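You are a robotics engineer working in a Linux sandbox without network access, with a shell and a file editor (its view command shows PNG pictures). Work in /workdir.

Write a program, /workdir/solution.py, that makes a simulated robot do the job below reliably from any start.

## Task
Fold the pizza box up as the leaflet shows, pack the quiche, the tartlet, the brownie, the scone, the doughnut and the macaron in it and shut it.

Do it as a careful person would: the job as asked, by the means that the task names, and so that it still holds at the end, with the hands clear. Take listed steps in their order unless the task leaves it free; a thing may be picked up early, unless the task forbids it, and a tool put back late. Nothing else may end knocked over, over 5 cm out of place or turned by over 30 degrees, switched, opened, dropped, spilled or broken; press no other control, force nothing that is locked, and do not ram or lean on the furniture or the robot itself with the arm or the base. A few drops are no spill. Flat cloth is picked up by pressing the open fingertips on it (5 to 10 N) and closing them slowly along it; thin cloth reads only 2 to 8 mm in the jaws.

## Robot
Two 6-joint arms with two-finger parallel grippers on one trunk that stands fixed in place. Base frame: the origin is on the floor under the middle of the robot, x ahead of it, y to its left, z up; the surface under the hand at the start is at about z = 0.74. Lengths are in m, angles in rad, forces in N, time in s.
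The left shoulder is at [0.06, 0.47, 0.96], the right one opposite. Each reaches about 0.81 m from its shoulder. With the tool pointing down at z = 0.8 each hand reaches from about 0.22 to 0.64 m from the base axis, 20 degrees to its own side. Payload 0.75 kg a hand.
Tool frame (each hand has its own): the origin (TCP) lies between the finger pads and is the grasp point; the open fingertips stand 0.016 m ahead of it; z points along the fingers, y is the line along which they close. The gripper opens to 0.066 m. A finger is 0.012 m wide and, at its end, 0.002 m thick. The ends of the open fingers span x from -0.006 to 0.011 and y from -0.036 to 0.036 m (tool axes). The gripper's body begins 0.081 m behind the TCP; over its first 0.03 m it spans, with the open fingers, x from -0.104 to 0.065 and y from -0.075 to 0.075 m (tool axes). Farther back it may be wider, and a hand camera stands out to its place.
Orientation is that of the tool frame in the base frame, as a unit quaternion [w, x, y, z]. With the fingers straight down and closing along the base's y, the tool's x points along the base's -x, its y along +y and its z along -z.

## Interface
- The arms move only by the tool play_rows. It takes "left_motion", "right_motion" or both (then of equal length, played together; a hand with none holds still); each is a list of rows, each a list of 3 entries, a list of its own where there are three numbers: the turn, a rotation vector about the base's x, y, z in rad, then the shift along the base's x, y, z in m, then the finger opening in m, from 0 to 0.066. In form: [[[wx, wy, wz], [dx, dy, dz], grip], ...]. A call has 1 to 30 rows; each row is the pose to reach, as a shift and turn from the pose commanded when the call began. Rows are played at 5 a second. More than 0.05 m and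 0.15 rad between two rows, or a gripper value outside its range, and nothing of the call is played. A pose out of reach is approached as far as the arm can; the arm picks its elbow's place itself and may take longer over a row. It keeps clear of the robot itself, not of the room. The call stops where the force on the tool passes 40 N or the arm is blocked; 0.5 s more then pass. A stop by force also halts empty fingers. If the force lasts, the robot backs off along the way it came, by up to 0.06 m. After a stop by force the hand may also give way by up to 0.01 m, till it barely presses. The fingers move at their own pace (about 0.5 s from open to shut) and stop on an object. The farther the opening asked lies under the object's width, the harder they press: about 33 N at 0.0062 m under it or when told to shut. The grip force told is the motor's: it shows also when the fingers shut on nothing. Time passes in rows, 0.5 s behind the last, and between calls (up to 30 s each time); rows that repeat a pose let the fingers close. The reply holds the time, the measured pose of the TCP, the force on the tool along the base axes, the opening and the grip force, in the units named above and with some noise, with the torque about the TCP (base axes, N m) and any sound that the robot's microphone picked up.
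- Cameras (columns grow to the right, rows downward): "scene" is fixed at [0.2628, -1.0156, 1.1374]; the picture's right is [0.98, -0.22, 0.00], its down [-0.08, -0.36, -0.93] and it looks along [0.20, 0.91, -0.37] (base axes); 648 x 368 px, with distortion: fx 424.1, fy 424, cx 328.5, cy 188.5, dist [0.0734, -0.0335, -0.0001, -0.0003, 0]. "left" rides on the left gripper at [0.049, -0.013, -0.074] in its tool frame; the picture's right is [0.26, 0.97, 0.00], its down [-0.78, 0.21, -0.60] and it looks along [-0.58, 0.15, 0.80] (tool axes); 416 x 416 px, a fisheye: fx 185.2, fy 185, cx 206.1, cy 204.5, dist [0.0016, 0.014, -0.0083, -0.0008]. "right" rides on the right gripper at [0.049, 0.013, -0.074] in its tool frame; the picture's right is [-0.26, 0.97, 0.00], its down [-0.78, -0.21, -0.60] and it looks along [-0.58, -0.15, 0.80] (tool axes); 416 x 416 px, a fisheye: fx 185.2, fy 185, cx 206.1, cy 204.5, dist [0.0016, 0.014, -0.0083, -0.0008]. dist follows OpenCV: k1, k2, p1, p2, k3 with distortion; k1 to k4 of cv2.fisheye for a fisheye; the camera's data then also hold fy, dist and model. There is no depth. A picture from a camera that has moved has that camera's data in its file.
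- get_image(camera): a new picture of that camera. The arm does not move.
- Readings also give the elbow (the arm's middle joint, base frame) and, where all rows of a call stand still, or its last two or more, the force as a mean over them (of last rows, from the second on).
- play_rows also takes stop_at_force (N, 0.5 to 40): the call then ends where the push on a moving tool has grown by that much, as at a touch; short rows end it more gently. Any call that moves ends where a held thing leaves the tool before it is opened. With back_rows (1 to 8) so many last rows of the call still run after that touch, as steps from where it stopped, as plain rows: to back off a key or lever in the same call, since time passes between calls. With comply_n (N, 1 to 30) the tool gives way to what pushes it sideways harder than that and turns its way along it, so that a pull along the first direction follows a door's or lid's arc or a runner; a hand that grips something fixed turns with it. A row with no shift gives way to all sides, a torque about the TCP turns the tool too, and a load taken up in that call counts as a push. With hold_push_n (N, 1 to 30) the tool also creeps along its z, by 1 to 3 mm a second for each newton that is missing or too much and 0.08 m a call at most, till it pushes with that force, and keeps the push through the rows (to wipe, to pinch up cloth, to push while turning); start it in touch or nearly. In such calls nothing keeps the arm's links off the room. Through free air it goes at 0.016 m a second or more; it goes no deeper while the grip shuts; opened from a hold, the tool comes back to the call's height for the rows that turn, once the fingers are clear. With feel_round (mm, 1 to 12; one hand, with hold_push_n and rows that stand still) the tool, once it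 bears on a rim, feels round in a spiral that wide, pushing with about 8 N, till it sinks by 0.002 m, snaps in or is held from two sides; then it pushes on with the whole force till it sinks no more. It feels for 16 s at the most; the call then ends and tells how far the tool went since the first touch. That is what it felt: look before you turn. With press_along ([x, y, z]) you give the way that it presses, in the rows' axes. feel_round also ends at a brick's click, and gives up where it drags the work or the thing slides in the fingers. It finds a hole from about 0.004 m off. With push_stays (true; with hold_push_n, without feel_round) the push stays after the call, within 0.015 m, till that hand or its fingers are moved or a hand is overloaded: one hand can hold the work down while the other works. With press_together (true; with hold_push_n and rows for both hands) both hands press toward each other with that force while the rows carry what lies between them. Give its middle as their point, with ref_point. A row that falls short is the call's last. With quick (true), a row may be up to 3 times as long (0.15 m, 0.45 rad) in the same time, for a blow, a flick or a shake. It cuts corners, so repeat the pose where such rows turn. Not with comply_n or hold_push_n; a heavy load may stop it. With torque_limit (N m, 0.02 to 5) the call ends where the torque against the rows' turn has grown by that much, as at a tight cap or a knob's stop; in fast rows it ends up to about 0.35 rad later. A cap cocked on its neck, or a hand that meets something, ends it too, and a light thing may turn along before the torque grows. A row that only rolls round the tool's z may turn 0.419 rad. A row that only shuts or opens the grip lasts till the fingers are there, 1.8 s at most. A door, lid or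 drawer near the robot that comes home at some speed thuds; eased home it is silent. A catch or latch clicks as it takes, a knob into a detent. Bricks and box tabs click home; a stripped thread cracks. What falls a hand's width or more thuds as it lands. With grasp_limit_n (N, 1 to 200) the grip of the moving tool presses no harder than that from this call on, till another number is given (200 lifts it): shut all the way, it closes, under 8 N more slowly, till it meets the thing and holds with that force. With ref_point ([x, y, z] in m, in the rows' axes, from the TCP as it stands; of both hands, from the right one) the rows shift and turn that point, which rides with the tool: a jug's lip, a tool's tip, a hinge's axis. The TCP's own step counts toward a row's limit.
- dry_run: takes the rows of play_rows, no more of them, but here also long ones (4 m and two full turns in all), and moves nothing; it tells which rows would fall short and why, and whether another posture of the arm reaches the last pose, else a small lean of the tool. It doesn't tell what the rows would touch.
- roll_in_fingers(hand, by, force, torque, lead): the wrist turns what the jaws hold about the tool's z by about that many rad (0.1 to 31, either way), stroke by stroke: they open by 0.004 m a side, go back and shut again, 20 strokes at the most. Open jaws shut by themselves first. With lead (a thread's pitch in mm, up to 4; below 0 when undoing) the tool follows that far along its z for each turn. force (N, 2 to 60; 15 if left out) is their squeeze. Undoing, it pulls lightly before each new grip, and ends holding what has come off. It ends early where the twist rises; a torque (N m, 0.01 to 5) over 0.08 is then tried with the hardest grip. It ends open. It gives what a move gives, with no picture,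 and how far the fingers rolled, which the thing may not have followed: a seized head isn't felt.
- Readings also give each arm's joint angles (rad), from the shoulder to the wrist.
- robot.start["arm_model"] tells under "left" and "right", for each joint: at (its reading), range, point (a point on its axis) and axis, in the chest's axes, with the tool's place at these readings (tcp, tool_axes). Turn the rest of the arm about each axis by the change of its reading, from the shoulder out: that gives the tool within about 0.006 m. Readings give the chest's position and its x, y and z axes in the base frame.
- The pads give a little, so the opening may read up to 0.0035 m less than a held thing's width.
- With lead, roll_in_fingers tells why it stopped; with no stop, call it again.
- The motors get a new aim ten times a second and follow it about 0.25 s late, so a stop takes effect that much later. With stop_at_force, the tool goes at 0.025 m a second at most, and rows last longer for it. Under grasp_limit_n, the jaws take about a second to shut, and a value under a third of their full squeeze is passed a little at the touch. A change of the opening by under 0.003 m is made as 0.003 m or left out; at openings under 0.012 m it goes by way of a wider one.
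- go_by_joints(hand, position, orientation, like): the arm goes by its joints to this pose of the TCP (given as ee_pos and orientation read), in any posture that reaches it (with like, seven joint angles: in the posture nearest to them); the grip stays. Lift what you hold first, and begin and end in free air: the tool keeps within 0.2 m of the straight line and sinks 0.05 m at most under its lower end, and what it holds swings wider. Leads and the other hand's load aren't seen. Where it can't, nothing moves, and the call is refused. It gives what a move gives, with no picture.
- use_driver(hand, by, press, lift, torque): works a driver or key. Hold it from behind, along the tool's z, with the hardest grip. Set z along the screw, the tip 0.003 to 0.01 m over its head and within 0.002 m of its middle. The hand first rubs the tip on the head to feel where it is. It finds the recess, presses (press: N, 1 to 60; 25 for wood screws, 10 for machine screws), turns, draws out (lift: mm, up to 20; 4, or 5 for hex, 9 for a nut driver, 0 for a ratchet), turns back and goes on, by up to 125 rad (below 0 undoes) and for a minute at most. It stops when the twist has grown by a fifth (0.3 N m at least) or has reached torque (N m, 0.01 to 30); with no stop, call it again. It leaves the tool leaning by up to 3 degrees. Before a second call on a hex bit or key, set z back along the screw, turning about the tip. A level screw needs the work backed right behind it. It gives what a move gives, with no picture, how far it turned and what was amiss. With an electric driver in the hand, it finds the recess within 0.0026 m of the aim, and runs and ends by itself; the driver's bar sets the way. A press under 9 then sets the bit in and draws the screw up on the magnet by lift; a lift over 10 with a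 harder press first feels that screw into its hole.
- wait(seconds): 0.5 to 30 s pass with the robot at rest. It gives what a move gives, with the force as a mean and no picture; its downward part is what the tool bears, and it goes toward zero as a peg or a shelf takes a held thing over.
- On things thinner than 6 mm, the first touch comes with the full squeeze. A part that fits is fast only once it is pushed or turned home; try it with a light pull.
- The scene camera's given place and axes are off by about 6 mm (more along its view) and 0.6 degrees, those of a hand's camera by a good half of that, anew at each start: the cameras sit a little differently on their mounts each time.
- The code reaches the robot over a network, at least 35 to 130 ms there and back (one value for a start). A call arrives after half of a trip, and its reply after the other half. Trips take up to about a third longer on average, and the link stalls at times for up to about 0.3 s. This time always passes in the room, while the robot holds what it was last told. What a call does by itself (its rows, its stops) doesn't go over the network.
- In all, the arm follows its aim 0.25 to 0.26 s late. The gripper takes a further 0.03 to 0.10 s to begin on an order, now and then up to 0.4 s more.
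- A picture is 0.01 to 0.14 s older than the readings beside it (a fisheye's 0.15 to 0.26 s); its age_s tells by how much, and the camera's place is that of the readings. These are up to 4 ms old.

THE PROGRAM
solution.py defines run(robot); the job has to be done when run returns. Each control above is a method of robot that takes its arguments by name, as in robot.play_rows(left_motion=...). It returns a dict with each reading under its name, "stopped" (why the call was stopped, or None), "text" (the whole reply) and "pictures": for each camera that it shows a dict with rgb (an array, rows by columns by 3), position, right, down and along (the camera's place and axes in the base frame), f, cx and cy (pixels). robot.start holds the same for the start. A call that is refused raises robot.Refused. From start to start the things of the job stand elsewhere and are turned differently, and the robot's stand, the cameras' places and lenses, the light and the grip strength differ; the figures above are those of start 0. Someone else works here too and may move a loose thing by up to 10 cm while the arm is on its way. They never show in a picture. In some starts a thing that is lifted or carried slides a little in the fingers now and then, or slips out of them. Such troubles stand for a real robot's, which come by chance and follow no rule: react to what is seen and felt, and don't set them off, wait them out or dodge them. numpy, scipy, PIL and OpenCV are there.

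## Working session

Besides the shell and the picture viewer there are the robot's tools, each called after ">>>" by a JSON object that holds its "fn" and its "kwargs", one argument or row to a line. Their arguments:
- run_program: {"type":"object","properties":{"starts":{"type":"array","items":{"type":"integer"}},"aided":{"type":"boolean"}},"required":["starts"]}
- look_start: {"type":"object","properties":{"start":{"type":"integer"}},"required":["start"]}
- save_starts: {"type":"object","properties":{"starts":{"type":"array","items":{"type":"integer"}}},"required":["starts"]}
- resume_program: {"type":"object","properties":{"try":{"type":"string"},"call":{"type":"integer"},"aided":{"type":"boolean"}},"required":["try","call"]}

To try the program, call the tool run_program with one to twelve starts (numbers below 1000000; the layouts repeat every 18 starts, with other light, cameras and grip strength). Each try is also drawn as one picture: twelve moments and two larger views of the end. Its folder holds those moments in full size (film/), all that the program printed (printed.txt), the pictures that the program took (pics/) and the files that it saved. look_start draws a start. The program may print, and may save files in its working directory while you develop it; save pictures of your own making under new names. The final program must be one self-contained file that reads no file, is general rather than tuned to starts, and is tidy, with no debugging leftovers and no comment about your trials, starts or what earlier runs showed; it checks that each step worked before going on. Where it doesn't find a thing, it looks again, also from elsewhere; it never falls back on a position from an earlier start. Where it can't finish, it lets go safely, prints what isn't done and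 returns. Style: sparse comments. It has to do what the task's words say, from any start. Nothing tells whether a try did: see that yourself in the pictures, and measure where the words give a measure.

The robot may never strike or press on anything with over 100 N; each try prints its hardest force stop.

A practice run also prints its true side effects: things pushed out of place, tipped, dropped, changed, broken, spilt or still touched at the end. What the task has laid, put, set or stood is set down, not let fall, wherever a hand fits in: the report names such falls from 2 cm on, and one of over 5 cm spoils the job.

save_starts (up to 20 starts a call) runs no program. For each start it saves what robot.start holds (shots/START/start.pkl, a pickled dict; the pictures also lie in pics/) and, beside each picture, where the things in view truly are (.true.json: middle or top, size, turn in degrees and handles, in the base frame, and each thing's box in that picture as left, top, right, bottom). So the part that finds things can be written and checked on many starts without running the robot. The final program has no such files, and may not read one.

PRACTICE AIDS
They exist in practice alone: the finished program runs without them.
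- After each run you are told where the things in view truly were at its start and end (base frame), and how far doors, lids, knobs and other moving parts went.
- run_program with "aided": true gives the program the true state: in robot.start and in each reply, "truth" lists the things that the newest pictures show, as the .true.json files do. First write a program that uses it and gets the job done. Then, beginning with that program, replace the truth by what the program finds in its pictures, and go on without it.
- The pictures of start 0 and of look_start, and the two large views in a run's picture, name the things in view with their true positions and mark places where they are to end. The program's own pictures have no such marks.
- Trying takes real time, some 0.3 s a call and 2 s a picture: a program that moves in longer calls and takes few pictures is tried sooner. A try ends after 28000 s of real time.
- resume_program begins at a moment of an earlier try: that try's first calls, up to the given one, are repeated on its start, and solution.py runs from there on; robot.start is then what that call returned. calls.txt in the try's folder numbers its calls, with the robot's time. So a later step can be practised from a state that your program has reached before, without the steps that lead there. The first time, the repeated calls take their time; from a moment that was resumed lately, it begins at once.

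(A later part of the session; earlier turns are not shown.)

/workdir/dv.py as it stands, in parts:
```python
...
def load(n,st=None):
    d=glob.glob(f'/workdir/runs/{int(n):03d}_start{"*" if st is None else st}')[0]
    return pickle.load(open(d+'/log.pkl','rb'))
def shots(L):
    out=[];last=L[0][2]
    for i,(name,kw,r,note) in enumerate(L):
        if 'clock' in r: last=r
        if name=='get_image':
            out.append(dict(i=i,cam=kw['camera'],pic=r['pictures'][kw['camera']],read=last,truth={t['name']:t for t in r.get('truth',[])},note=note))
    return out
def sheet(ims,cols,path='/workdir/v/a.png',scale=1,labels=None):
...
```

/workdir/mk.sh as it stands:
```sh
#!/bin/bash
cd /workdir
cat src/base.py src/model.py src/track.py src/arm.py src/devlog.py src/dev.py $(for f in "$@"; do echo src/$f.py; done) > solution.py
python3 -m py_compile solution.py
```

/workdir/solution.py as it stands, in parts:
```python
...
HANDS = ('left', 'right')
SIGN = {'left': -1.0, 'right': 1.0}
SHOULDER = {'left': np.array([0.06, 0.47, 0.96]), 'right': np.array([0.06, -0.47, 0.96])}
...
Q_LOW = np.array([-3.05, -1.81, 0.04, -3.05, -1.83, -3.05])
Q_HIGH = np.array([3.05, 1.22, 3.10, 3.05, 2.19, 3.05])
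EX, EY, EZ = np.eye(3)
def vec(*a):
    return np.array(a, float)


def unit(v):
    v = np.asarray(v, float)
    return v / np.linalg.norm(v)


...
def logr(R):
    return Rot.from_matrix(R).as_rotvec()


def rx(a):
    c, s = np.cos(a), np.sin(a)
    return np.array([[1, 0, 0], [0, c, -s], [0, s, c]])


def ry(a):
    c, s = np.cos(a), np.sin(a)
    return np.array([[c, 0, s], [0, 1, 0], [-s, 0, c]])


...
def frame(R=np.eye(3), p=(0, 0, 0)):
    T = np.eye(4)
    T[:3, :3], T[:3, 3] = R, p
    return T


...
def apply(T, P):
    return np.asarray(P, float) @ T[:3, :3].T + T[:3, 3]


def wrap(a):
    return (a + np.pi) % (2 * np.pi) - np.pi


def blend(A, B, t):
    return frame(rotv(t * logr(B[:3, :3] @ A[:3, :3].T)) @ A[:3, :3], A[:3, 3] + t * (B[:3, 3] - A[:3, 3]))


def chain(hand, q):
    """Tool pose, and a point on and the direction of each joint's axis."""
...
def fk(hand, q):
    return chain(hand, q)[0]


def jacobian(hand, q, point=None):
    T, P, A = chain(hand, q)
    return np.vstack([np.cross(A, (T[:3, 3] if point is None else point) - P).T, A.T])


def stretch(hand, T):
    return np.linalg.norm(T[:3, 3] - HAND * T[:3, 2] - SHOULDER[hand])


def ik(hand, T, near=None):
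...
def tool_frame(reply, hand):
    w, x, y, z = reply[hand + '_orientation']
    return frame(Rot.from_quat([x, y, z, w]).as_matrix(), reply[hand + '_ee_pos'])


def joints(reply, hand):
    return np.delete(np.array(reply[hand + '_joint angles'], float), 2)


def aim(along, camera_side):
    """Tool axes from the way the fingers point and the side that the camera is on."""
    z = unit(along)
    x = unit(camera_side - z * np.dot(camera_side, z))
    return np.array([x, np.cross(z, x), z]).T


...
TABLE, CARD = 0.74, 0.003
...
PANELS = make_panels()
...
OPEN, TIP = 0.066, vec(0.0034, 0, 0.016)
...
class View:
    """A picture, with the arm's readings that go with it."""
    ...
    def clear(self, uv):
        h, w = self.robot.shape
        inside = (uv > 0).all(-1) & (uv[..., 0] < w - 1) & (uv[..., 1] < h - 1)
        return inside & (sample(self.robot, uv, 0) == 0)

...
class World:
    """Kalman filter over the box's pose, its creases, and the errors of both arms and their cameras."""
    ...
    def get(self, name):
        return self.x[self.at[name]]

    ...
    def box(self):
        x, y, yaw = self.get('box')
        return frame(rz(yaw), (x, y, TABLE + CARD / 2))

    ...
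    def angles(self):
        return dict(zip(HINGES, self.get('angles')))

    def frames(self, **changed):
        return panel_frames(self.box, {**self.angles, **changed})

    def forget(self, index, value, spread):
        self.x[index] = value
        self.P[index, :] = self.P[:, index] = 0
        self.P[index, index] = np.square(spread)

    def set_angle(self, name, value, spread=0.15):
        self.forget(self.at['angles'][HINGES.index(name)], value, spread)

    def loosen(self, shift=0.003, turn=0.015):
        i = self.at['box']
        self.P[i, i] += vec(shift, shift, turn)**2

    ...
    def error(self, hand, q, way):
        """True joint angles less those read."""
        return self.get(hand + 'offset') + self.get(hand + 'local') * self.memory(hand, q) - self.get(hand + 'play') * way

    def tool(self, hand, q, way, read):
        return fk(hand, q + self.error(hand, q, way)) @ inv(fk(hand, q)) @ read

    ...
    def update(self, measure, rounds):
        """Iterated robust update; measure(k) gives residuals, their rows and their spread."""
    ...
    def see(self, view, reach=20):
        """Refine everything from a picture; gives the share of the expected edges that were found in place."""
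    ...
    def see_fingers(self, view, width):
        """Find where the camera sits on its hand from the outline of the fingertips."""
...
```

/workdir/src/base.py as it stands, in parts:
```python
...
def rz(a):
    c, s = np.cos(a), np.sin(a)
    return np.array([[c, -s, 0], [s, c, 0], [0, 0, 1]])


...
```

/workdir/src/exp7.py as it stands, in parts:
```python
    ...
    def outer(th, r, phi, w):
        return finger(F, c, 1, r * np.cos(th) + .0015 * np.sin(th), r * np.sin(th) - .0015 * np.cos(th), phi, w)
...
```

View /workdir/start0/pics/000_scene.png

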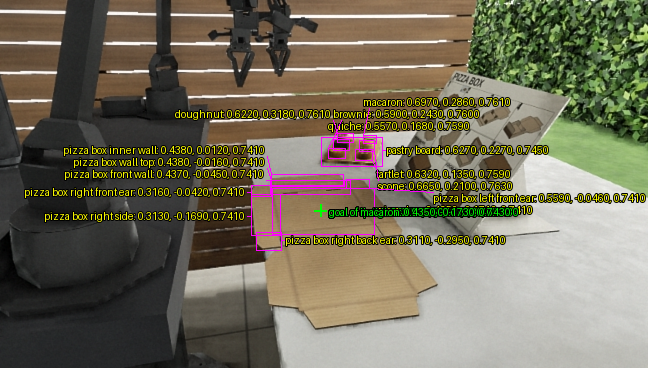

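```bash
cd /workdir && ls -la v | head -50; ls runs/002_start0 runs/002_start0/pics | head -60; cat shots/0/pics/*scene*.true.json | python3 -c "
import json,sys
d=json.load(sys.stdin)
for t in d['things']: print(t)
print({k:v for k,v in d.items() if k!='things'})"
```

```text
total 7456
drwxr-xr-x 2 agent agent    4096 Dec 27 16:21 .
drwxr-xr-x 9 agent agent    4096 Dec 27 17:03 ..
-rw-r--r-- 1 agent agent  157218 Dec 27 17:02 a.png
-rw-r--r-- 1 agent agent  632617 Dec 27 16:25 b.png
-rw-r--r-- 1 agent agent 3402141 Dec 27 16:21 sc0.png
-rw-r--r-- 1 agent agent 3424609 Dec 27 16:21 sc1.png
runs/002_start0:
calls.txt
film
film.png
log.pkl
pics
printed.txt
solution.py

runs/002_start0/pics:
000_left.json
000_left.png
000_right.json
000_right.png
000_scene.json
000_scene.png
002_right.json
002_right.png
004_right.json
004_right.png
007_right.json
007_right.png
009_right.json
009_right.png
011_right.json
011_right.png
013_right.json
013_right.png
016_right.json
016_right.png
018_right.json
018_right.png
019_scene.json
019_scene.png
021_right.json
021_right.png
023_right.json
023_right.png
026_right.json
026_right.png
{'name': 'pizza box', 'centre': [0.435, -0.171, 0.741], 'size': [0.193, 0.203, 0.003], 'yaw': 179.0, 'tilt': 0, 'foot_top_z': [0.74, 0.743], 'box': [272, 188, 374, 234]}
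{'name': 'quiche', 'centre': [0.557, 0.168, 0.759], 'size': [0.05, 0.05, 0.019], 'yaw': -24.0, 'tilt': 0, 'foot_top_z': [0.75, 0.769], 'box': [328, 148, 345, 158]}
{'name': 'pizza box inside', 'top': [0.435, -0.173, 0.743], 'size': [0.166, 0.166], 'yaw': 179.0}
{'name': 'tartlet', 'centre': [0.632, 0.135, 0.759], 'size': [0.05, 0.05, 0.019], 'yaw': -24.0, 'tilt': 0, 'foot_top_z': [0.75, 0.769], 'box': [355, 149, 372, 160]}
{'name': 'brownie', 'centre': [0.59, 0.243, 0.76], 'size': [0.046, 0.04, 0.021], 'yaw': -24.0, 'tilt': 0, 'foot_top_z': [0.75, 0.771], 'box': [333, 139, 349, 150]}
{'name': 'scone', 'centre': [0.665, 0.21, 0.763], 'size': [0.046, 0.046, 0.026], 'yaw': -24.0, 'tilt': 0, 'foot_top_z': [0.75, 0.775], 'box': [359, 140, 374, 151]}
{'name': 'doughnut', 'centre': [0.622, 0.318, 0.761], 'size': [0.052, 0.052, 0.022], 'yaw': -24.0, 'tilt': 0, 'foot_top_z': [0.75, 0.771], 'box': [337, 133, 353, 142]}
{'name': 'macaron', 'centre': [0.697, 0.286, 0.761], 'size': [0.044, 0.044, 0.022], 'yaw': -24.0, 'tilt': 0, 'foot_top_z': [0.75, 0.772], 'box': [363, 135, 376, 143]}
{'name': 'pizza box right front ear', 'centre': [0.316, -0.042, 0.741], 'handles': [[0.32, -0.019, 0.741]], 'moves': 'turns', 'axis': [1.0, -0.02, 0.0], 'pivot': [0.314, -0.071, 0.741], 'now': -0.0, 'shut_open': [90.0, 0.0], 'box': [251, 185, 271, 196]}
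{'name': 'pizza box right side', 'centre': [0.313, -0.169, 0.741], 'moves': 'turns', 'axis': [0.02, 1.0, 0.0], 'pivot': [0.338, -0.17, 0.741], 'now': 0.0, 'shut_open': [90.0, 0.0], 'box': [251, 194, 280, 235]}
{'name': 'pizza box front wall', 'centre': [0.437, -0.045, 0.741], 'moves': 'turns', 'axis': [1.0, -0.02, 0.0], 'pivot': [0.437, -0.07, 0.741], 'now': -0.0, 'shut_open': [90.0, 0.0], 'box': [270, 180, 350, 194]}
{'name': 'pizza box wall top', 'centre': [0.438, -0.016, 0.741], 'moves': 'turns', 'axis': [1.0, -0.02, 0.0], 'pivot': [0.438, -0.02, 0.741], 'now': -0.0, 'shut_open': [90.0, 0.0], 'box': [271, 180, 344, 186]}
{'name': 'pizza box inner wall', 'centre': [0.438, 0.012, 0.741], 'handles': [[0.439, 0.028, 0.741]], 'moves': 'turns', 'axis': [1.0, -0.02, 0.0], 'pivot': [0.438, -0.013, 0.741], 'now': 0.0, 'shut_open': [90.0, 0.0], 'box': [271, 174, 343, 185]}
{'name': 'pastry board', 'centre': [0.627, 0.227, 0.745], 'size': [0.16, 0.25, 0.01], 'yaw': -24.0, 'tilt': 0, 'foot_top_z': [0.74, 0.75], 'box': [321, 137, 382, 166]}
{'name': 'pizza box right back ear', 'centre': [0.311, -0.295, 0.741], 'handles': [[0.315, -0.317, 0.741]], 'moves': 'turns', 'axis': [-1.0, 0.02, 0.0], 'pivot': [0.311, -0.267, 0.741], 'now': 0.0, 'shut_open': [90.0, 0.0], 'box': [256, 232, 281, 250]}
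{'name': 'pizza box left front ear', 'centre': [0.559, -0.046, 0.741], 'handles': [[0.549, -0.023, 0.741]], 'moves': 'turns', 'axis': [1.0, -0.02, 0.0], 'pivot': [0.559, -0.076, 0.741], 'now': -0.0, 'shut_open': [90.0, 0.0], 'box': [346, 179, 369, 188]}
{'time_s': 0.0}
```

```bash
cd /workdir && cat > t2.py <<'E'
from dv import *
import json
best=[]
for i in range(18):
    s=pickle.load(open(f'shots/{i}/start.pkl','rb'))
    best.append(s['pictures']['scene']['rgb'])
sheet([best[i] for i in (0,3,8,15)],2,scale=1.3)
E
python3 t2.py; python3 - <<'E'
import sys; sys.path.insert(0,'/workdir')
from dv import *
L=load(2)
S=shots(L)
print([(s['i'],s['cam'],np.round(s['pic']['position'],2).tolist(),np.round(s['pic']['along'],2).tolist()) for s in S])
L=load(3)
S=shots(L)
print([(s['i'],s['cam'],np.round(s['pic']['position'],2).tolist(),np.round(s['pic']['along'],2).tolist()) for s in S])
E
```

```text
Traceback (most recent call last):
  File "<stdin>", line 4, in <module>
  File "/workdir/dv.py", line 8, in shots
    out=[];last=L[0][2]
                ~~~~^^^
KeyError: 2
```

View /workdir/v/a.png

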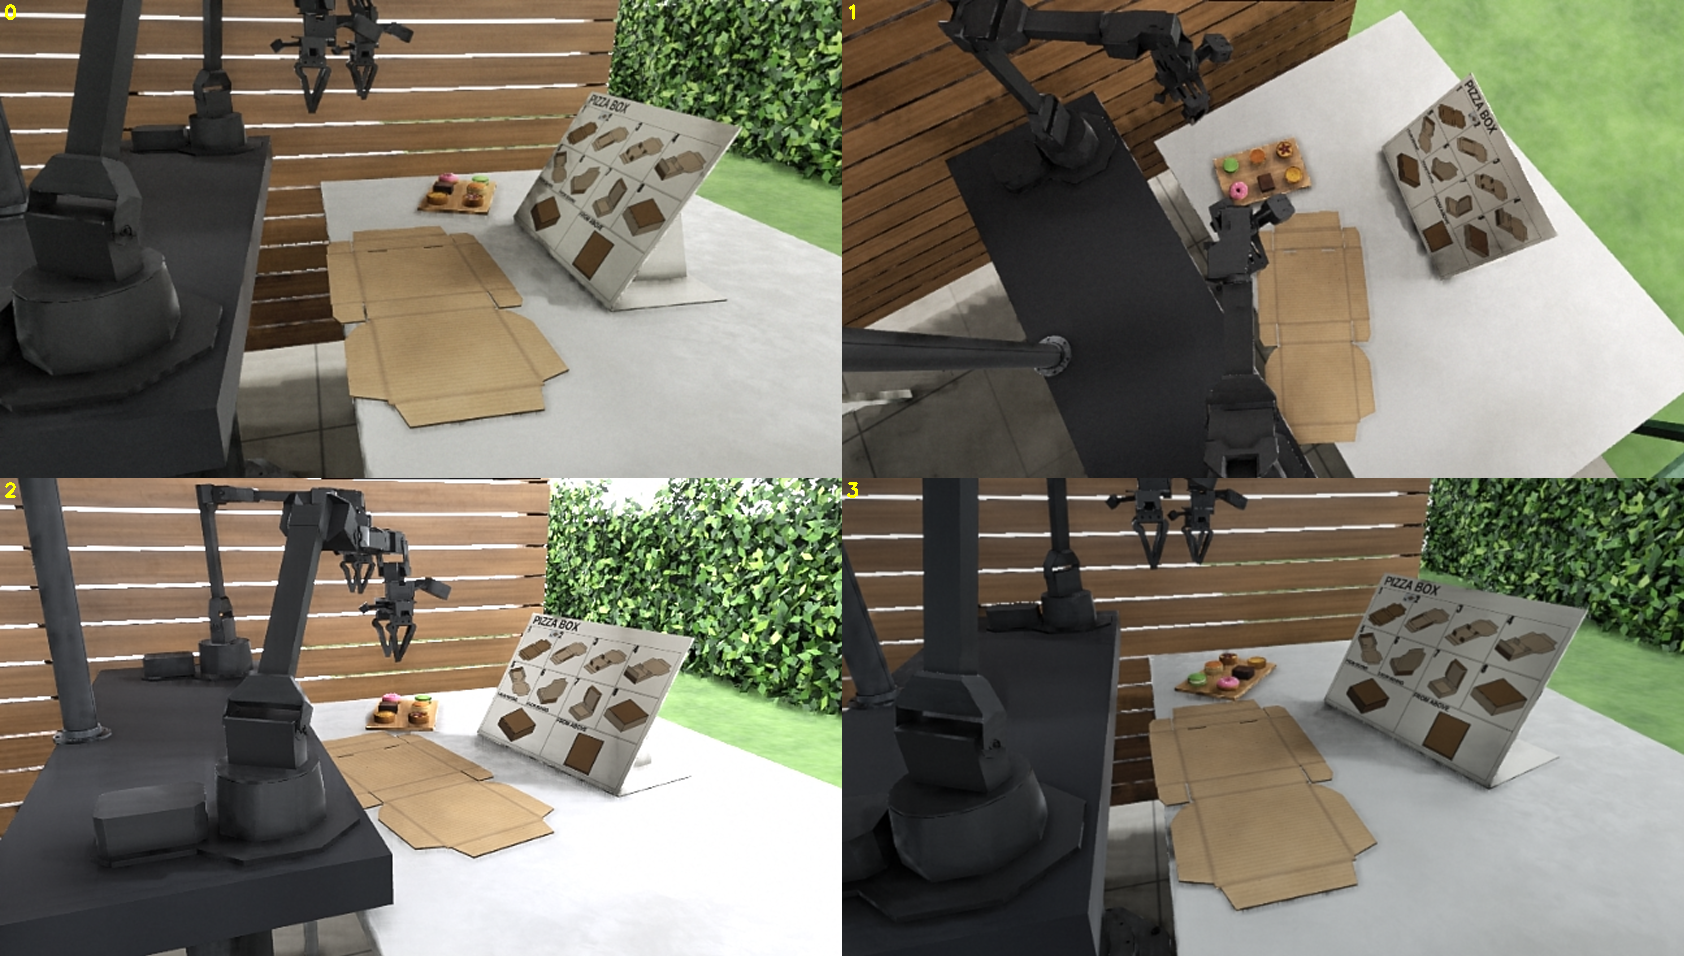

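```bash
cd /workdir && cp src/arm.py src/arm_v1.py && cat > src/arm.py <<'E'


STIFFNESS = vec(108, 312, 212, 67, 138, 31)
FRICTION = vec(4.5, 11.7, 6.5, 2.8, 3, 4) * 1e-3
SCATTER = vec(1.3, 1.3, 2.2, 3, 3.5, 3.5) * 1e-3
SLACK = vec(1.2, 1.2, 2, 3, 3, 3) * 1e-3


class Trouble(Exception):
    pass


def sag(hand, q):
    T, on, axes = chain(hand, q)
    return (np.cross(T[:3, 3] - 0.1 * T[:3, 2] - on, EZ) * axes).sum(1) * vec(0, .044, .04, .09, .06, 0)


def held(R, point, local=TIP):
    """The tool pose with these axes that has the tool's point `local` at `point`."""
    return frame(R, point - R @ local)


def raised(T, height):
    return frame(T[:3, :3], T[:3, 3] + height * EZ)


def strain(hand, poses):
    """How awkward the worst of these poses is; over 1 it is out of reach."""
    worst, last = 0, None
    for T in poses:
        q = ik(hand, T)
        room = np.minimum(q - Q_LOW, Q_HIGH - q)
        worst = max(worst, (stretch(hand, T) - 0.53) / 0.06, (0.4 - room.min()) / 0.3, (0.6 - q[4]) / 0.4, (abs(q[3]) - 1.3) / 0.5)
        if last is not None and abs(q[5] - last[5]) > np.pi:
            return np.inf
        last = q
    return worst


class Arm:
    """Turns true tool poses into commands, allowing for sag, friction, play and the force to be put on."""

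    def __init__(self, hand, world, reply):
        self.hand, self.world = hand, world
        self.way, self.grip, self.load = np.zeros(6), OPEN, np.zeros(6)
        self.lag = np.c_[np.zeros(6), FRICTION]
        self.doubt = np.array([np.diag([0.004**2, (0.25 * f)**2]) for f in FRICTION])
        self.take(reply)
        self.resync(fk(hand, self.q + sag(hand, self.q)))

    def take(self, reply):
        self.read = tool_frame(reply, self.hand)
        self.q = joints(reply, self.hand)
        if stretch(self.hand, self.read) < 0.59 and abs(self.q[4]) > 0.3:
            self.q = ik(self.hand, self.read, self.q)
        self.width = reply[self.hand + '_grip_width']
        self.squeeze = reply[self.hand + '_finger_force']
        self.force = np.array(reply.get(self.hand + '_mean force', reply[self.hand + '_wrist_force']))

    def resync(self, command):
        self.command, self.goal, self.wanted, self.load = command, self.pose, self.q.copy(), np.zeros(6)
        self.doubt[:, 0, 0] += 0.006**2

    @property
    def pose(self):
        return self.world.tool(self.hand, self.q, self.way, self.read)

    def plan(self, poses, loads):
        """For each pose: the command, and what the joints should then read."""
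        rows, way = [], self.way
        wanted = first = self.wanted if self.load.any() else self.q
        active = np.zeros(6, bool)
        for T, load in zip(poses, loads):
            q = ik(self.hand, T, wanted)
            step = q - self.world.error(self.hand, q, way) - wanted
            moves = (step * way > 0) & (active | (np.abs(step) > SLACK / 2)) | (np.abs(step) > SLACK * np.where(active, 0.5, 1.5))
            way, active = np.where(moves, np.sign(step), way), active | moves
            wanted = np.where(moves, q - self.world.error(self.hand, q, way), wanted)
            push = jacobian(self.hand, q).T @ load / STIFFNESS
            aimed = wanted + sag(self.hand, wanted) + self.lag[:, 0] + self.lag[:, 1] * way * active + push
            rows.append((fk(self.hand, aimed), way, wanted, T, load))
        return rows

    def learn(self, before):
        """After a move through free air: how far each joint rests behind its command."""
        behind = ik(self.hand, self.command, self.q) - self.q - sag(self.hand, self.q)
        self.doubt[:, 0, 0] += min(0.005 * np.linalg.norm(self.q - before), 0.004)**2
        for j in np.flatnonzero(np.abs(self.q - before) > 0.004):
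            h = vec(1, self.way[j])
            spread = h @ self.doubt[j] @ h + SCATTER[j]**2
            gain = self.doubt[j] @ h / spread
            self.lag[j] += gain * np.clip(behind[j] - h @ self.lag[j], -3 * spread**0.5, 3 * spread**0.5)
            self.doubt[j] -= np.outer(gain, h @ self.doubt[j])


def line(A, B, step=0.03, turn=0.1):
    n = int(max(np.linalg.norm(B[:3, 3] - A[:3, 3]) / step, np.linalg.norm(logr(B[:3, :3] @ A[:3, :3].T)) / turn)) + 1
    return [blend(A, B, k / n) for k in range(1, n + 1)]


def wrench(T, force, at=TIP):
    return np.r_[force, np.cross(T[:3, :3] @ at, force)]


class Body:
    def __init__(self, robot):
        self.robot, self.world = robot, World()
        self.arm = {h: Arm(h, self.world, robot.start) for h in HANDS}
        self.sounds = []

    def take(self, reply):
        for arm in self.arm.values():
            arm.take(reply)
        self.sounds += [str(v) for k, v in reply.items() if 'sound' in k or 'hear' in k]

    def play(self, hand, poses, grips=None, loads=None, free=False, **options):
        """Move a hand through true poses, with an opening and a push for each or for all."""
        arm, n = self.arm[hand], len(poses)
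        grips = np.broadcast_to(arm.grip if grips is None else grips, n).clip(0, OPEN)
        rows, last = [], arm.command
        for row, grip in zip(arm.plan(poses, np.broadcast_to(0.0 if loads is None else loads, (n, 6))), grips):
            rows += [((C, *row[1:]), grip) for C in line(last, row[0], 0.048, 0.145)]
            last = row[0]
        for first in range(0, len(rows), 30):
            part, A, before = rows[first:first + 30], arm.command, arm.q
            motion = [[logr(C[:3, :3] @ A[:3, :3].T).tolist(), (C[:3, 3] - A[:3, 3]).tolist(), float(g)] for (C, *_), g in part]
            reply = self.robot.play_rows(**{hand + '_motion': motion}, **options)
            self.take(reply)
            (arm.command, arm.way, arm.wanted, arm.goal, arm.load), arm.grip = part[-1]
            short = [v for k, v in reply.items() if 'out of reach' in k]
            if reply['stopped'] or short:
                print('stopped:', reply['stopped'], *short)
                arm.resync(arm.read)
                return False
        if free:
            arm.learn(before)
        return True

    def move(self, hand, T, grip=None, step=0.03, exact=None, **options):
        """A straight move through free air; with `exact`, the fingertips end within about that of their place."""
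        arm = self.arm[hand]
        poses = line(arm.goal, T, step)
        if exact and len(poses) > 1:
            poses.insert(-1, blend(poses[-2], T, 0.75))
        if not self.play(hand, poses, grip, free=True, **options):
            return False
        for _ in range(2 if exact else 0):
            if self.miss(hand) > exact:
                self.play(hand, [T], free=True)
        return True

    def miss(self, hand):
        arm = self.arm[hand]
        tips = [TIP + s * arm.width / 2 * EY for s in (-1, 1)]
        return np.linalg.norm(apply(arm.pose, tips) - apply(arm.goal, tips), axis=1).max()

    def travel(self, hand, T, grip=None, height=0.1):
        """Up to a height over the table, across with the wrist turning as its joints allow, and down to T."""
        arm = self.arm[hand]
        A, B = [raised(X, max(0, TABLE + height - X[2, 3])) for X in (arm.goal, T)]
        qa, qb = ik(hand, A, arm.q), ik(hand, B)
        n = int(max(np.linalg.norm(B[:3, 3] - A[:3, 3]) / 0.03, np.abs(qb - qa).max() / 0.11)) + 1
        across = [fk(hand, qa + (qb - qa) * k / n) for k in range(1, n + 1)]
        across = [raised(X, max(0, min(A[2, 3], B[2, 3]) - X[2, 3])) for X in across]
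        up = line(arm.goal, A) if A[2, 3] > arm.goal[2, 3] else []
        down = line(B, T) if B[2, 3] > T[2, 3] else []
        grips = [arm.grip] * len(up) + [arm.grip if grip is None else grip] * (len(across) + len(down))
        return self.play(hand, up + across + down, grips, free=True)

    def jump(self, hand, T):
        """Go by the joints, which also fixes the commanded pose."""
        arm = self.arm[hand]
        x, y, z, w = Rot.from_matrix(T[:3, :3]).as_quat()
        before = arm.q
        self.take(self.robot.go_by_joints(hand=hand, position=T[:3, 3].tolist(), orientation=[w, x, y, z],
                                          like=np.insert(ik(hand, T), 2, 0).tolist()))
        arm.way = np.where(np.abs(arm.q - before) > 0.01, np.sign(arm.q - before), arm.way)
        arm.resync(T)

    def picture(self, camera):
        cam = self.robot.get_image(camera=camera)['pictures'][camera]
        if camera == 'scene':
            return View(cam, camera)
        arm = self.arm[camera]
        return View(cam, camera, arm.q, arm.way, arm.read)
E
cat > src/devlog.py <<'E'


import pickle as _pk, base64 as _b64, copy as _cp


class Logged:
    def __init__(self, robot):
        self.r, self.log, self.states, self.first = robot, [], {}, 0
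        self.start, self.Refused = robot.start, robot.Refused
        self.log.append(('start', {}, robot.start, None))
        self.note, self.B = None, None

    def __getattr__(self, name):
        def call(**kw):
            if self.B is not None:
                self.states[self.count] = freeze(self.B)
            r = getattr(self.r, name)(**kw)
            self.log.append((name, kw, r, self.note))
            self.note = None
            return r
        return call

    @property
    def count(self):
        return self.first + len(self.log) - 1

    def save(self):
        if self.B is not None:
            self.states[self.count] = freeze(self.B)
        _pk.dump(self.log, open('log.pkl', 'wb'))
        _pk.dump((self.first, self.states), open('states.pkl', 'wb'))


def freeze(B):
    d = {k: v for k, v in vars(B).items() if k not in ('robot', 'world', 'arm')}
    return _pk.dumps(dict(body=d, world={k: v for k, v in vars(B.world).items() if k != 'debug'},
                          arm={h: {k: v for k, v in vars(a).items() if k != 'world'} for h, a in B.arm.items()}))


def thaw(cls, robot, text):
    first, raw = _pk.loads(_b64.b64decode(text))
    s = _pk.loads(raw)
    B = cls.__new__(cls)
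    vars(B).update(s['body'])
    B.robot, B.world, B.arm = robot, World(), {}
    vars(B.world).update(s['world'])
    for h in HANDS:
        a = B.arm[h] = Arm.__new__(Arm)
        vars(a).update(s['arm'][h])
        a.world = B.world
    robot.first = first
    return B
E
cat > src/dev.py <<'E'


TRUE = {'side+': 'left side', 'side-': 'right side', 'front ear+': 'left front ear', 'front ear-': 'right front ear',
        'back ear+': 'left back ear', 'back ear-': 'right back ear', 'wing+': 'left lid wing', 'wing-': 'right lid wing',
        'front': 'front wall', 'top': 'wall top', 'inner': 'inner wall', 'back': 'back wall', 'lid': 'lid', 'flap': 'lid flap'}
SHORT = {k: k.replace('front ear', 'fe').replace('back ear', 'be').replace('side', 's').replace('wing', 'w') for k in TRUE}
SEEN = {}


def truth(reply):
    return {t['name']: t for t in reply.get('truth', [])}


def tell(B, label, hand=None):
    t = truth(B.robot.log[-1][2])
    s = f'{B.robot.count} {label}:'
    for k, n in TRUE.items():
        a = t.get('pizza box ' + n)
        if a and abs(a['now'] - SEEN.get(k, 0)) > 1.5:
            s += f" {SHORT[k]}={a['now']:.0f}"
            SEEN[k] = a['now']
    if 'pizza box' in t:
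        b = t['pizza box']
        p = vec(*np.multiply(b['centre'], 1e3), wrap(np.radians(b['yaw'] - 180)) * 57.3, b['tilt'])
        if np.abs(p - SEEN.get('box', 0)).max() > 1.5:
            s += " box(%.0f,%.0f,%.0f,%.0f,t%.0f)" % tuple(p)
            SEEN['box'] = p
    for h in ([hand] if isinstance(hand, str) else hand or []):
        a = B.arm[h]
        p = (apply(a.pose, TIP) - apply(a.goal, TIP)) @ B.world.box[:3, :3] * 1e3
        s += f" {h[0]} off({p[0]:.1f},{p[1]:.1f},{p[2]:.1f}) w{a.width*1e3:.1f} g{a.squeeze:.0f} F({a.force[0]:.0f},{a.force[1]:.0f},{a.force[2]:.0f})"
    if B.sounds:
        s += ' ' + str(B.sounds)
        B.sounds.clear()
    print(s)


def begin(robot, cls=Body):
    if RESUME:
        B = thaw(cls, robot, RESUME)
    else:
        B = cls(robot)
        if 'truth' in robot.start:
            b = truth(robot.start)['pizza box']
            B.world.forget(B.world.at['box'], [b['centre'][0], b['centre'][1], wrap(np.radians(b['yaw'] - 180))], [.002, .002, .01])
    robot.B = B
    return B


def cheat(B):
    """Start the tracker from the truth."""
    t = truth(B.robot.log[-1][2])
    W = B.world
    for k, n in TRUE.items():
        a = t.get('pizza box ' + n)
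        if a and abs(np.radians(a['now']) - W.angles[k]) > .03:
            W.set_angle(k, np.radians(a['now']), .03)
    b = t.get('pizza box')
    W.loosen()
    if b and np.linalg.norm(W.get('box')[:2] - b['centre'][:2]) > .006:
        W.forget(W.at['box'], [b['centre'][0], b['centre'][1], wrap(np.radians(b['yaw'] - 180))], [.003, .003, .015])


def look(B, hand, fingers=True):
    v = B.picture(hand)
    cheat(B)
    if fingers and hand != 'scene':
        B.world.see_fingers(v, B.arm[hand].width)
    return B.world.see(v)


def run(robot):
    np.set_printoptions(precision=4, suppress=True, linewidth=170)
    robot = Logged(robot)
    try:
        job(robot)
    finally:
        robot.save()
E
cat > mk.py <<'E'
#!/usr/bin/env python3
import sys,glob,pickle,base64,py_compile
args=sys.argv[1:]; res=None
if '-r' in args:
    i=args.index('-r'); run,call=args[i+1],int(args[i+2]); del args[i:i+3]
    d=glob.glob(f'/workdir/runs/{run}*')[0]
    first,st=pickle.load(open(d+'/states.pkl','rb'))
    res=base64.b64encode(pickle.dumps((call,st[call]))).decode(); print(d)
src=''.join(open(f'/workdir/src/{n}.py').read() for n in ['base','model','track','arm','devlog','dev']+args)
open('/workdir/solution.py','w').write(src+f'\n\nRESUME = {res!r}\n')
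py_compile.compile('/workdir/solution.py',doraise=True)
E
chmod +x mk.py; rm mk.sh
cat > src/f1.py <<'E'


import itertools


def crease(W, name, s=0.0):
    parent, at, way, _ = PANELS[name]
    x = vec(*way, 0)
    return W.frames()[parent] @ frame(np.array([x, np.cross(EZ, x), EZ]).T, vec(*at, 0) + s * np.abs(np.cross(x, EZ)))


def finger(F, c, pitch, x, z, roll, w):
    """The tool with the low corner of its inner fingertip at (x, z) of a crease's frame."""
    R = ry(-roll) @ rx(pitch) @ aim(-EZ, c * EY)
    corner = TIP - np.clip(c * pitch * 10, -1, 1) * 0.0049 * EX
    return F @ held(R, vec(x, 0, z), corner - c * w / 2 * EY)


LENGTH = {'side': .0496, 'wing': .0418, 'flap': .0416, 'top': .0543}
SPOTS = {'side': (0, -.03, .03, -.06, .06), 'wing': (-.01, -.04, .02), 'flap': (0, -.03, .03), 'top': (0, -.015, .015)}


def choose(W, name, hands=HANDS):
    best = None
    for h, c, pitch, s in itertools.product(hands, (-1, 1), (0, .15, -.15, .3, -.3, .45, -.45), SPOTS[name.strip('+-')]):
        F = crease(W, name, s)
        cost = strain(h, [finger(F, c, pitch, 0, .05, -.05, OPEN), finger(F, c, pitch, 0, 0, .5, .05), finger(F, c, pitch, -.05, 0, .9, .04)])
        cost += abs(pitch) + abs(s) * 3 + .05 * abs(ik(h, finger(F, c, pitch, 0, 0, 0, OPEN))[5])
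        if best is None or cost < best[0]:
            best = cost, h, c, pitch, s
    print('choose', name, best)
    return best[1:]


def total(W, name):
    return W.angles[name] + (W.angles['inner'] if name == 'top' else 0)


def lift(B, name, h, c, pitch, s, press=18, squeeze=7):
    W, arm, L = B.world, B.arm[h], LENGTH[name.strip('+-')]
    a, low, top = .0025, -.05, .9
    F = crease(W, name, s)
    w = a + L * np.cos(total(W, name)); w0 = min(OPEN, w + .007)
    def at(x, z, roll, w): return finger(F, c, pitch, x, z, roll, w)
    def down(T, w, f=press): return wrench(T, -f * EZ, TIP - c * w / 2 * EY)
    B.travel(h, at(-a, .03, low, w0), w0, .09); look(B, h)
    F = crease(W, name, s)
    B.move(h, at(-a, .007, low, w0), exact=.0015); tell(B, 'over', h)
    T = at(-a, .001, low, w0)
    B.play(h, [T] * 4, loads=[down(T, w0, f) for f in np.linspace(2, press, 4)]); tell(B, 'press', h)
    ws = np.r_[w0, np.linspace(w0, w, 4), w]
    B.play(h, [at(-a, .001, low, x) for x in ws], 0.0, down(T, w), grasp_limit_n=squeeze); tell(B, 'close', h)
    w = arm.width
    P = [at(-a, .001, r, w - .003 * r) for r in np.linspace(low, top, 12)[1:]]
    B.play(h, P, 0.0, [down(T, w) for T in P]); tell(B, 'roll', h)
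    w = arm.width
    B.play(h, [at(-a - .002, z, top, w) for z in (.002, .007)] + [at(-a - .004, .009, top, .062)] * 2, [0, 0, .062, .062])
    B.play(h, line(arm.goal, at(-a - .02, .03, top, OPEN)) + line(at(-a - .02, .03, top, OPEN), at(-a - .004, .07, 0, OPEN)), OPEN, free=True)
    n = look(B, h); tell(B, f'off {n[0]}/{n[1]}')


def push(B, name, h, c, pitch, s, press=15, want=np.radians(180)):
    W, arm, L = B.world, B.arm[h], LENGTH[name.strip('+-')]
    F = crease(W, name, s)
    t0 = total(W, name)
    a = min(.060 - L * np.cos(t0), L + .004)
    top = min(.87, np.arcsin(min(1, .026 / a)))
    end = min(want, top + np.arccos(max(-1, (.003 - a * np.cos(top)) / L)))
    def at(x, z, roll, w): return finger(F, c, pitch, x, z, roll, w)
    def down(T, w, f=press): return wrench(T, -f * EZ, TIP - c * w / 2 * EY)
    B.travel(h, at(-a, .06, 0, OPEN), OPEN, .07)
    B.move(h, at(-a, .007, 0, OPEN), exact=.0015)
    T = at(-a, .001, 0, OPEN)
    B.play(h, [T] * 4, loads=[down(T, OPEN, f) for f in np.linspace(2, press, 4)]); tell(B, f'press a={a:.3f} end={np.degrees(end):.0f}', h)
    def fold(th, z=.001):
        phi = np.clip(.65 * (th - t0 - .25), 0, top)
        w = a * np.cos(phi) + L * np.cos(th - phi) + .0015 if th - phi < np.pi / 2 else (.0015 + a * np.sin(th)) / np.sin(th - phi)
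        return at(-a, z, phi, w), w
    last = t0
    for th in np.linspace(t0, end, 4)[1:]:
        P = [fold(t) for t in np.linspace(last, th, 7)]; last = th
        B.play(h, [p for p, w in P], [w for p, w in P], [down(p, w) for p, w in P], grasp_limit_n=8 if th < 1.4 else 20); tell(B, f'slide {np.degrees(th):.0f}', h)
    P = [fold(t, z) for t, z in zip(np.linspace(end, t0, 14), np.linspace(.001, .012, 14))]
    B.play(h, [p for p, w in P] + line(P[-1][0], at(-a, .07, 0, OPEN)), [P[0][1]] + [w for p, w in P[:-1]] + [OPEN] * len(line(P[-1][0], at(-a, .07, 0, OPEN))),
           [down(p, w, max(0, press - 4 * k)) for k, (p, w) in enumerate(P)] + [np.zeros(6)] * len(line(P[-1][0], at(-a, .07, 0, OPEN))))
    n = look(B, h); tell(B, f'off {n[0]}/{n[1]}')


def fold_up(B, name, hands=HANDS, pushes=2):
    W = B.world
    how = choose(W, name, hands)
    for k in range(4):
        if total(W, name) > .55: break
        lift(B, name, *how)
    else:
        raise Trouble(name)
    for k in range(pushes):
        push(B, name, *how)


def parking(h):
    return frame(aim(-EZ, -EX), (.28, -SIGN[h] * .33, .98))


def survey(B, h, v):
    B.travel(h, B.world.box @ held(aim(-EZ + .3 * unit((B.world.box[:3, 3] - SHOULDER[h]) * [1, 1, 0]), SIGN[h] * -EY - .5 * EX), vec(-.03, v, .14)), OPEN)
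    print('survey', h, look(B, h))
E
cat > src/e10.py <<'E'


def job(robot):
    B = begin(robot); W = B.world
    for h in HANDS: B.jump(h, parking(h))
    survey(B, 'right', -.05)
    for name in ('side-', 'side+'):
        fold_up(B, name, ['right'])
    print(B.arm['right'].lag.T * 1e3)
    B.travel('right', parking('right'))
    B.picture('scene')
E
./mk.py f1 e10
```

```text
(no output)
```

>>> {"fn": "run_program", "kwargs": {
  "starts": [15],
  "aided": true
}}

```text
start 15: the program ran to its end; ended at 141 s after 89 calls; force stops 0; side effects: none; picture: runs/013_start15/film.png
truly, at the start (base frame, m): pizza box middle [0.385, -0.156, 0.741], turned -178.0 degrees; quiche middle [0.52, 0.246, 0.759], turned 143.0 degrees; pizza box inside top [0.385, -0.158, 0.743], turned -178.0 degrees; tartlet middle [0.454, 0.294, 0.759], turned 143.0 degrees; brownie middle [0.471, 0.18, 0.76], turned 143.0 degrees; scone middle [0.405, 0.229, 0.763], turned 143.0 degrees; doughnut middle [0.422, 0.114, 0.761], turned 143.0 degrees; macaron middle [0.356, 0.163, 0.761], turned 143.0 degrees; pastry board middle [0.438, 0.204, 0.745], turned 143.0 degrees; pizza box right front ear middle [0.26, -0.033, 0.741], turned to -0.0 degrees (shut 90.0, open 0.0); pizza box right side middle [0.263, -0.16, 0.741], turned to 0.0 degrees (shut 90.0, open 0.0); pizza box front wall middle [0.381, -0.03, 0.741], turned to -0.0 degrees (shut 90.0, open 0.0); pizza box inner wall middle [0.379, 0.027, 0.741], turned to 0.0 degrees (shut 90.0, open 0.0); pizza box wall top middle [0.38, -0.001, 0.741], turned to -0.0 degrees (shut 90.0, open 0.0); pizza box right back ear middle [0.267, -0.286, 0.741], turned to 0.0 degrees (shut 90.0, open 0.0);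 pizza box left front ear middle [0.503, -0.026, 0.741], turned to -0.0 degrees (shut 90.0, open 0.0)
truly, at the end (base frame, m): pizza box middle [0.347, -0.162, 0.742], turned -175.0 degrees; quiche middle [0.52, 0.246, 0.759], turned 143.0 degrees; pizza box inside top [0.347, -0.164, 0.743], turned -175.0 degrees; tartlet middle [0.454, 0.294, 0.759], turned 143.0 degrees; brownie middle [0.471, 0.18, 0.76], turned 143.0 degrees; scone middle [0.405, 0.229, 0.763], turned 143.0 degrees; doughnut middle [0.422, 0.114, 0.761], turned 143.0 degrees; macaron middle [0.356, 0.163, 0.761], turned 143.0 degrees; pizza box right back ear middle [0.257, -0.297, 0.766], turned to -0.1 degrees (shut 90.0, open 0.0); pizza box right lid wing middle [0.258, -0.423, 0.742], turned to 0.1 degrees (shut 90.0, open 0.0); pizza box back wall middle [0.358, -0.288, 0.742], turned to -0.0 degrees (shut 90.0, open 0.0); pizza box lid middle [0.369, -0.409, 0.741], turned to 0.0 degrees (shut 90.0, open 0.0); pizza box right side middle [0.246, -0.171, 0.766], turned to 77.1 degrees (shut 90.0, open 0.0); pizza box left back ear middle [0.462, -0.279, 0.765], turned to -1.3 degrees (shut 90.0, open 0.0); pastry board middle [0.438, 0.204, 0.745], turned 143.0 degrees; pizza box left lid wing middle [0.481, -0.403, 0.742], turned to 0.1 degrees (shut 90.0, open 0.0)
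truly, parts that move: pizza box right front ear turns from 90 (shut) to 0 (open) degrees: -0 at the start, -8 to -0 on the way, -0 at the end; pizza box right side turns from 90 (shut) to 0 (open) degrees: 0 at the start, 0 to 141 on the way, 77.1 at the end; pizza box front wall turns from 90 (shut) to 0 (open) degrees: -0 at the start, -0 to 0.4 on the way, 0.1 at the end; pizza box inner wall turns from 90 (shut) to 0 (open) degrees: 0 at the start, 0 to 0 on the way, -0 at the end; pizza box wall top turns from 90 (shut) to 0 (open) degrees: -0 at the start, -0 to -0 on the way, -0 at the end; pizza box right back ear turns from 90 (shut) to 0 (open) degrees: 0 at the start, -8.1 to 0.1 on the way, -0.1 at the end; pizza box left front ear turns from 90 (shut) to 0 (open) degrees: -0 at the start, -1.4 to 0.3 on the way, -1.3 at the end; pizza box right lid wing turns from 90 (shut) to 0 (open) degrees: 0 at the start, 0 to 0.1 on the way, 0.1 at the end
57,741,2,t0)
16 over: r off(-0.6,-0.1,-1.2) w57.1 g0 F(-1,-1,1)
17 press: r off(1.6,2.6,1.8) w57.1 g0 F(-0,1,23)
18 close: r off(-0.6,1.0,0.9) w51.7 g6 F(-3,-0,22)
19 roll: s-=74 r off(-1.9,0.7,-0.8) w42.7 g7 F(-2,-1,16)
22 off 128/148: s-=36 box(391,-157,742,2,t0)
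26 press a=0.019 end=151: r off(1.0,0.1,2.3) w65.3 g0 F(-2,-2,23)
27 slide 73: s-=62 r off(-2.0,-0.4,2.0) w51.6 g6 F(-4,-3,22)
28 slide 112: s-=107 r off(-1.2,0.5,0.9) w30.6 g0 F(-1,-2,17)
29 slide 151: s-=136 fe-=-3 be-=-3 r off(-5.8,1.6,1.6) w9.3 g5 F(-6,-2,18)
31 off 97/115: s-=72 fe-=-1 be-=-1 box(399,-156,741,1,t0)
34 press a=0.042 end=166: r off(-0.5,-0.1,2.1) w65.6 g0 F(-2,-1,22)
35 slide 101: s-=93 r off(-2.9,-1.0,0.7) w44.1 g0 F(-3,-3,19)
36 slide 133: s-=124 r off(-2.1,-0.4,1.3) w33.0 g0 F(-2,-1,16)
37 slide 166: s-=141 fe-=-8 be-=-8 r off(-9.4,1.5,4.9) w19.1 g10 F(-9,-1,23)
39 off 107/129: s-=78 fe-=-0 be-=-0 box(411,-155,741,1,t0)
choose side+ (np.float64(1.009065113139539), 'right', -1, 0, 0)
42 over: r off(-0.2,-0.6,0.1) w59.0 g0 F(-5,-4,-0)
43 press: r off(1.2,0.3,0.7) w59.0 g0 F(-1,1,18)
44 close: r off(3.9,-3.4,0.3) w48.2 g6 F(7,3,11)
45 roll: s+=2 box(408,-155,741,0,t0) r off(-10.5,-3.0,-15.1) w0.0 g0 F(2,2,8)
48 off 52/53: box(402,-155,741,1,t0)
51 over: r off(0.3,0.0,0.2) w59.7 g0 F(-3,-1,0)
52 press: r off(1.2,0.5,2.7) w59.4 g0 F(2,1,20)
53 close: box(404,-155,741,1,t0) r off(2.8,-4.4,-0.2) w49.7 g5 F(5,2,12)
54 roll: s+=55 box(400,-154,741,-1,t0) r off(2.0,-4.9,2.3) w46.5 g6 F(1,0,20)
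57 off 45/46: s+=24 box(396,-154,741,0,t0)
62 over: r off(-0.6,1.8,-2.0) w54.8 g0 F(4,2,-1)
63 press: r off(0.2,1.9,2.6) w55.0 g1 F(2,1,21)
64 close: r off(1.7,-2.6,0.1) w45.0 g7 F(3,1,12)
65 roll: s+=81 r off(2.7,-0.8,2.0) w40.3 g7 F(0,-0,18)
68 off 47/48: s+=41 box(392,-154,741,0,t0)
73 press a=0.022 end=153: r off(0.5,0.8,2.6) w66.0 g0 F(1,1,19)
74 slide 78: s+=68 r off(2.5,-2.2,0.8) w46.7 g3 F(3,1,10)
75 slide 116: s+=99 box(384,-155,741,1,t0) r off(4.2,-0.9,2.6) w29.5 g0 F(3,0,15)
76 slide 153: s+=128 r off(5.2,-2.5,1.9) w11.9 g0 F(4,2,14)
78 off 44/47: s+=68 box(376,-156,742,2,t0)
82 press a=0.040 end=164: r off(-0.1,-0.0,2.4) w65.9 g1 F(0,-2,20)
83 slide 99: s+=99 r off(-0.1,-0.3,0.4) w44.4 g2 F(3,2,10)
84 slide 132: s+=123 r off(1.8,-2.2,0.8) w32.4 g1 F(4,2,7)
85 slide 164: s+=133 box(362,-161,741,3,t0) r off(5.2,-3.4,2.6) w14.9 g0 F(5,2,14)
87 off 57/66: s+=75 box(347,-162,742,5,t0)
[[-1.1687  4.0725 -2.2982 -2.2143  2.1437 -1.7568]
 [ 4.3689 11.368   6.6728  2.9485  4.0162  3.8496]]
```

```bash
cd /workdir && head -8 runs/013_start15/printed.txt; tail -3 runs/013_start15/calls.txt; cat > src/f2.py <<'E'


def leaning(hand, point, tilt, spin=0.0):
    out = unit((point - SHOULDER[hand]) * [1, 1, 0])
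    return aim(out * np.sin(tilt) - EZ * np.cos(tilt), -rz(spin) @ out)


def pin(B, h, local, force=12, least=.3):
    W, arm = B.world, B.arm[h]
    def at(z, tilt):
        p = apply(W.box, vec(*local, z))
        return held(leaning(h, p, tilt), p, TIP + .0049 * EX * (tilt > .1))
    tilt = next((t for t in np.arange(least, .8, .05) if strain(h, [at(0, t), at(.08, t)]) < .6), .8)
    B.travel(h, at(.06, tilt), 0.0); look(B, h, False)
    B.move(h, at(.007, tilt), exact=.002)
    T = at(.001, tilt)
    B.play(h, [T] * 4, loads=[wrench(T, -f * EZ) for f in np.linspace(2, force, 4)]); tell(B, f'pin tilt {tilt:.2f}', h)


def unpin(B, h):
    arm = B.arm[h]
    B.play(h, [raised(arm.goal, .002)] + line(arm.goal, raised(arm.goal, .08)), free=True)


def ear_poses(W, name, c, pitch, roll):
    sx, sy = (1 if name[-1] == '+' else -1), (1 if name[0] == 'f' else -1)
    t = W.angles['side' + name[-1]]
    R = ry(sx * roll) @ rx(pitch) @ aim(-EZ, c * EY)
    inward = -sx * np.sign(R[0, 1])
    def at(u, d, w, up=0):
        p = vec(sx * (.0965 + .042 * np.cos(t) - u), sy * (.098 + d), .042 * np.sin(t) + u * np.cos(t) + up)
        return W.box @ held(R, p, TIP - .014 * EZ + inward * w / 2 * EY)
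    return at


def ear(B, name, h, close=.012):
    W, arm = B.world, B.arm[h]
    best = None
    for c, pitch, roll in itertools.product((-1, 1), np.arange(-.6, .61, .15), (0, .15, -.15, .3, -.3)):
        at = ear_poses(W, name, c, pitch, roll)
        cost = strain(h, [at(-.02, .03, .06), at(-.02, .03, .06, .04), at(.032, -.025, .06), at(0.01, -.025, .012)]) + .8 * abs(pitch) + 1.5 * abs(roll)
        cost += .05 * abs(ik(h, at(0, 0, 0))[5])
        if best is None or cost < best[0]: best = cost, c, pitch, roll
    print('ear', name, h, np.round(best, 2))
    at = ear_poses(W, name, *best[1:])
    B.travel(h, at(-.02, .03, .06, .04), .06); look(B, h)
    at = ear_poses(W, name, *best[1:])
    B.move(h, at(-.02, .03, .06), exact=.003)
    for u, d in ((.010, .03), (.025, .015), (.032, -.005), (.032, -.025)):
        B.play(h, line(arm.goal, at(u, d, .06), .008)); tell(B, f'ear {u} {d}', h)
    us = np.linspace(.032, close - .005, 7); ws = np.linspace(.06, close, 7)
    B.play(h, [at(u, -.025, w) for u, w in zip(us, ws)], ws, grasp_limit_n=10); tell(B, 'shut', h)
    B.play(h, [at(u, -.025, w) for u, w in zip(us[::-1], ws[::-1])], ws[::-1])
    B.play(h, line(arm.goal, at(.032, -.025, .06, .05)), free=True)
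    n = look(B, h); tell(B, f'off {n[0]}/{n[1]}')
E
cat > src/e11.py <<'E'


def job(robot):
    B = begin(robot); W = B.world
    pin(B, 'left', (0, .16))
    for name in ('back ear-', 'back ear+'):
        ear(B, name, 'right')
    unpin(B, 'left')
    B.picture('scene')
    pin(B, 'right', (0, -.16))
    for name in ('front ear-', 'front ear+'):
        ear(B, name, 'left')
    unpin(B, 'right')
    B.picture('scene')
E
./mk.py f1 f2 e11 -r 013 89
```

```text
survey right (np.int64(157), np.int64(174))
choose side- (np.float64(0.6679779706759651), 'right', 1, 0, -0.06)
7 over: box(385,-156,741,2,t0) r off(-0.3,0.2,-0.7) w59.0 g0 F(-1,0,2)
8 press: r off(-0.4,0.7,1.8) w58.4 g0 F(-3,-2,23)
9 close: r off(-2.3,-0.6,0.9) w53.2 g6 F(-4,-3,22)
10 roll: s-=17 box(381,-158,741,2,t0) r off(1.2,-2.9,-8.1) w24.2 g0 F(-2,0,0)
13 off 125/146: box(386,-157,741,2,t0)
16 over: r off(-0.6,-0.1,-1.2) w57.1 g0 F(-1,-1,1)
87 137.2 s get_image
88 140.9 s play_rows
89 141.0 s get_image
/workdir/runs/013_start15
```

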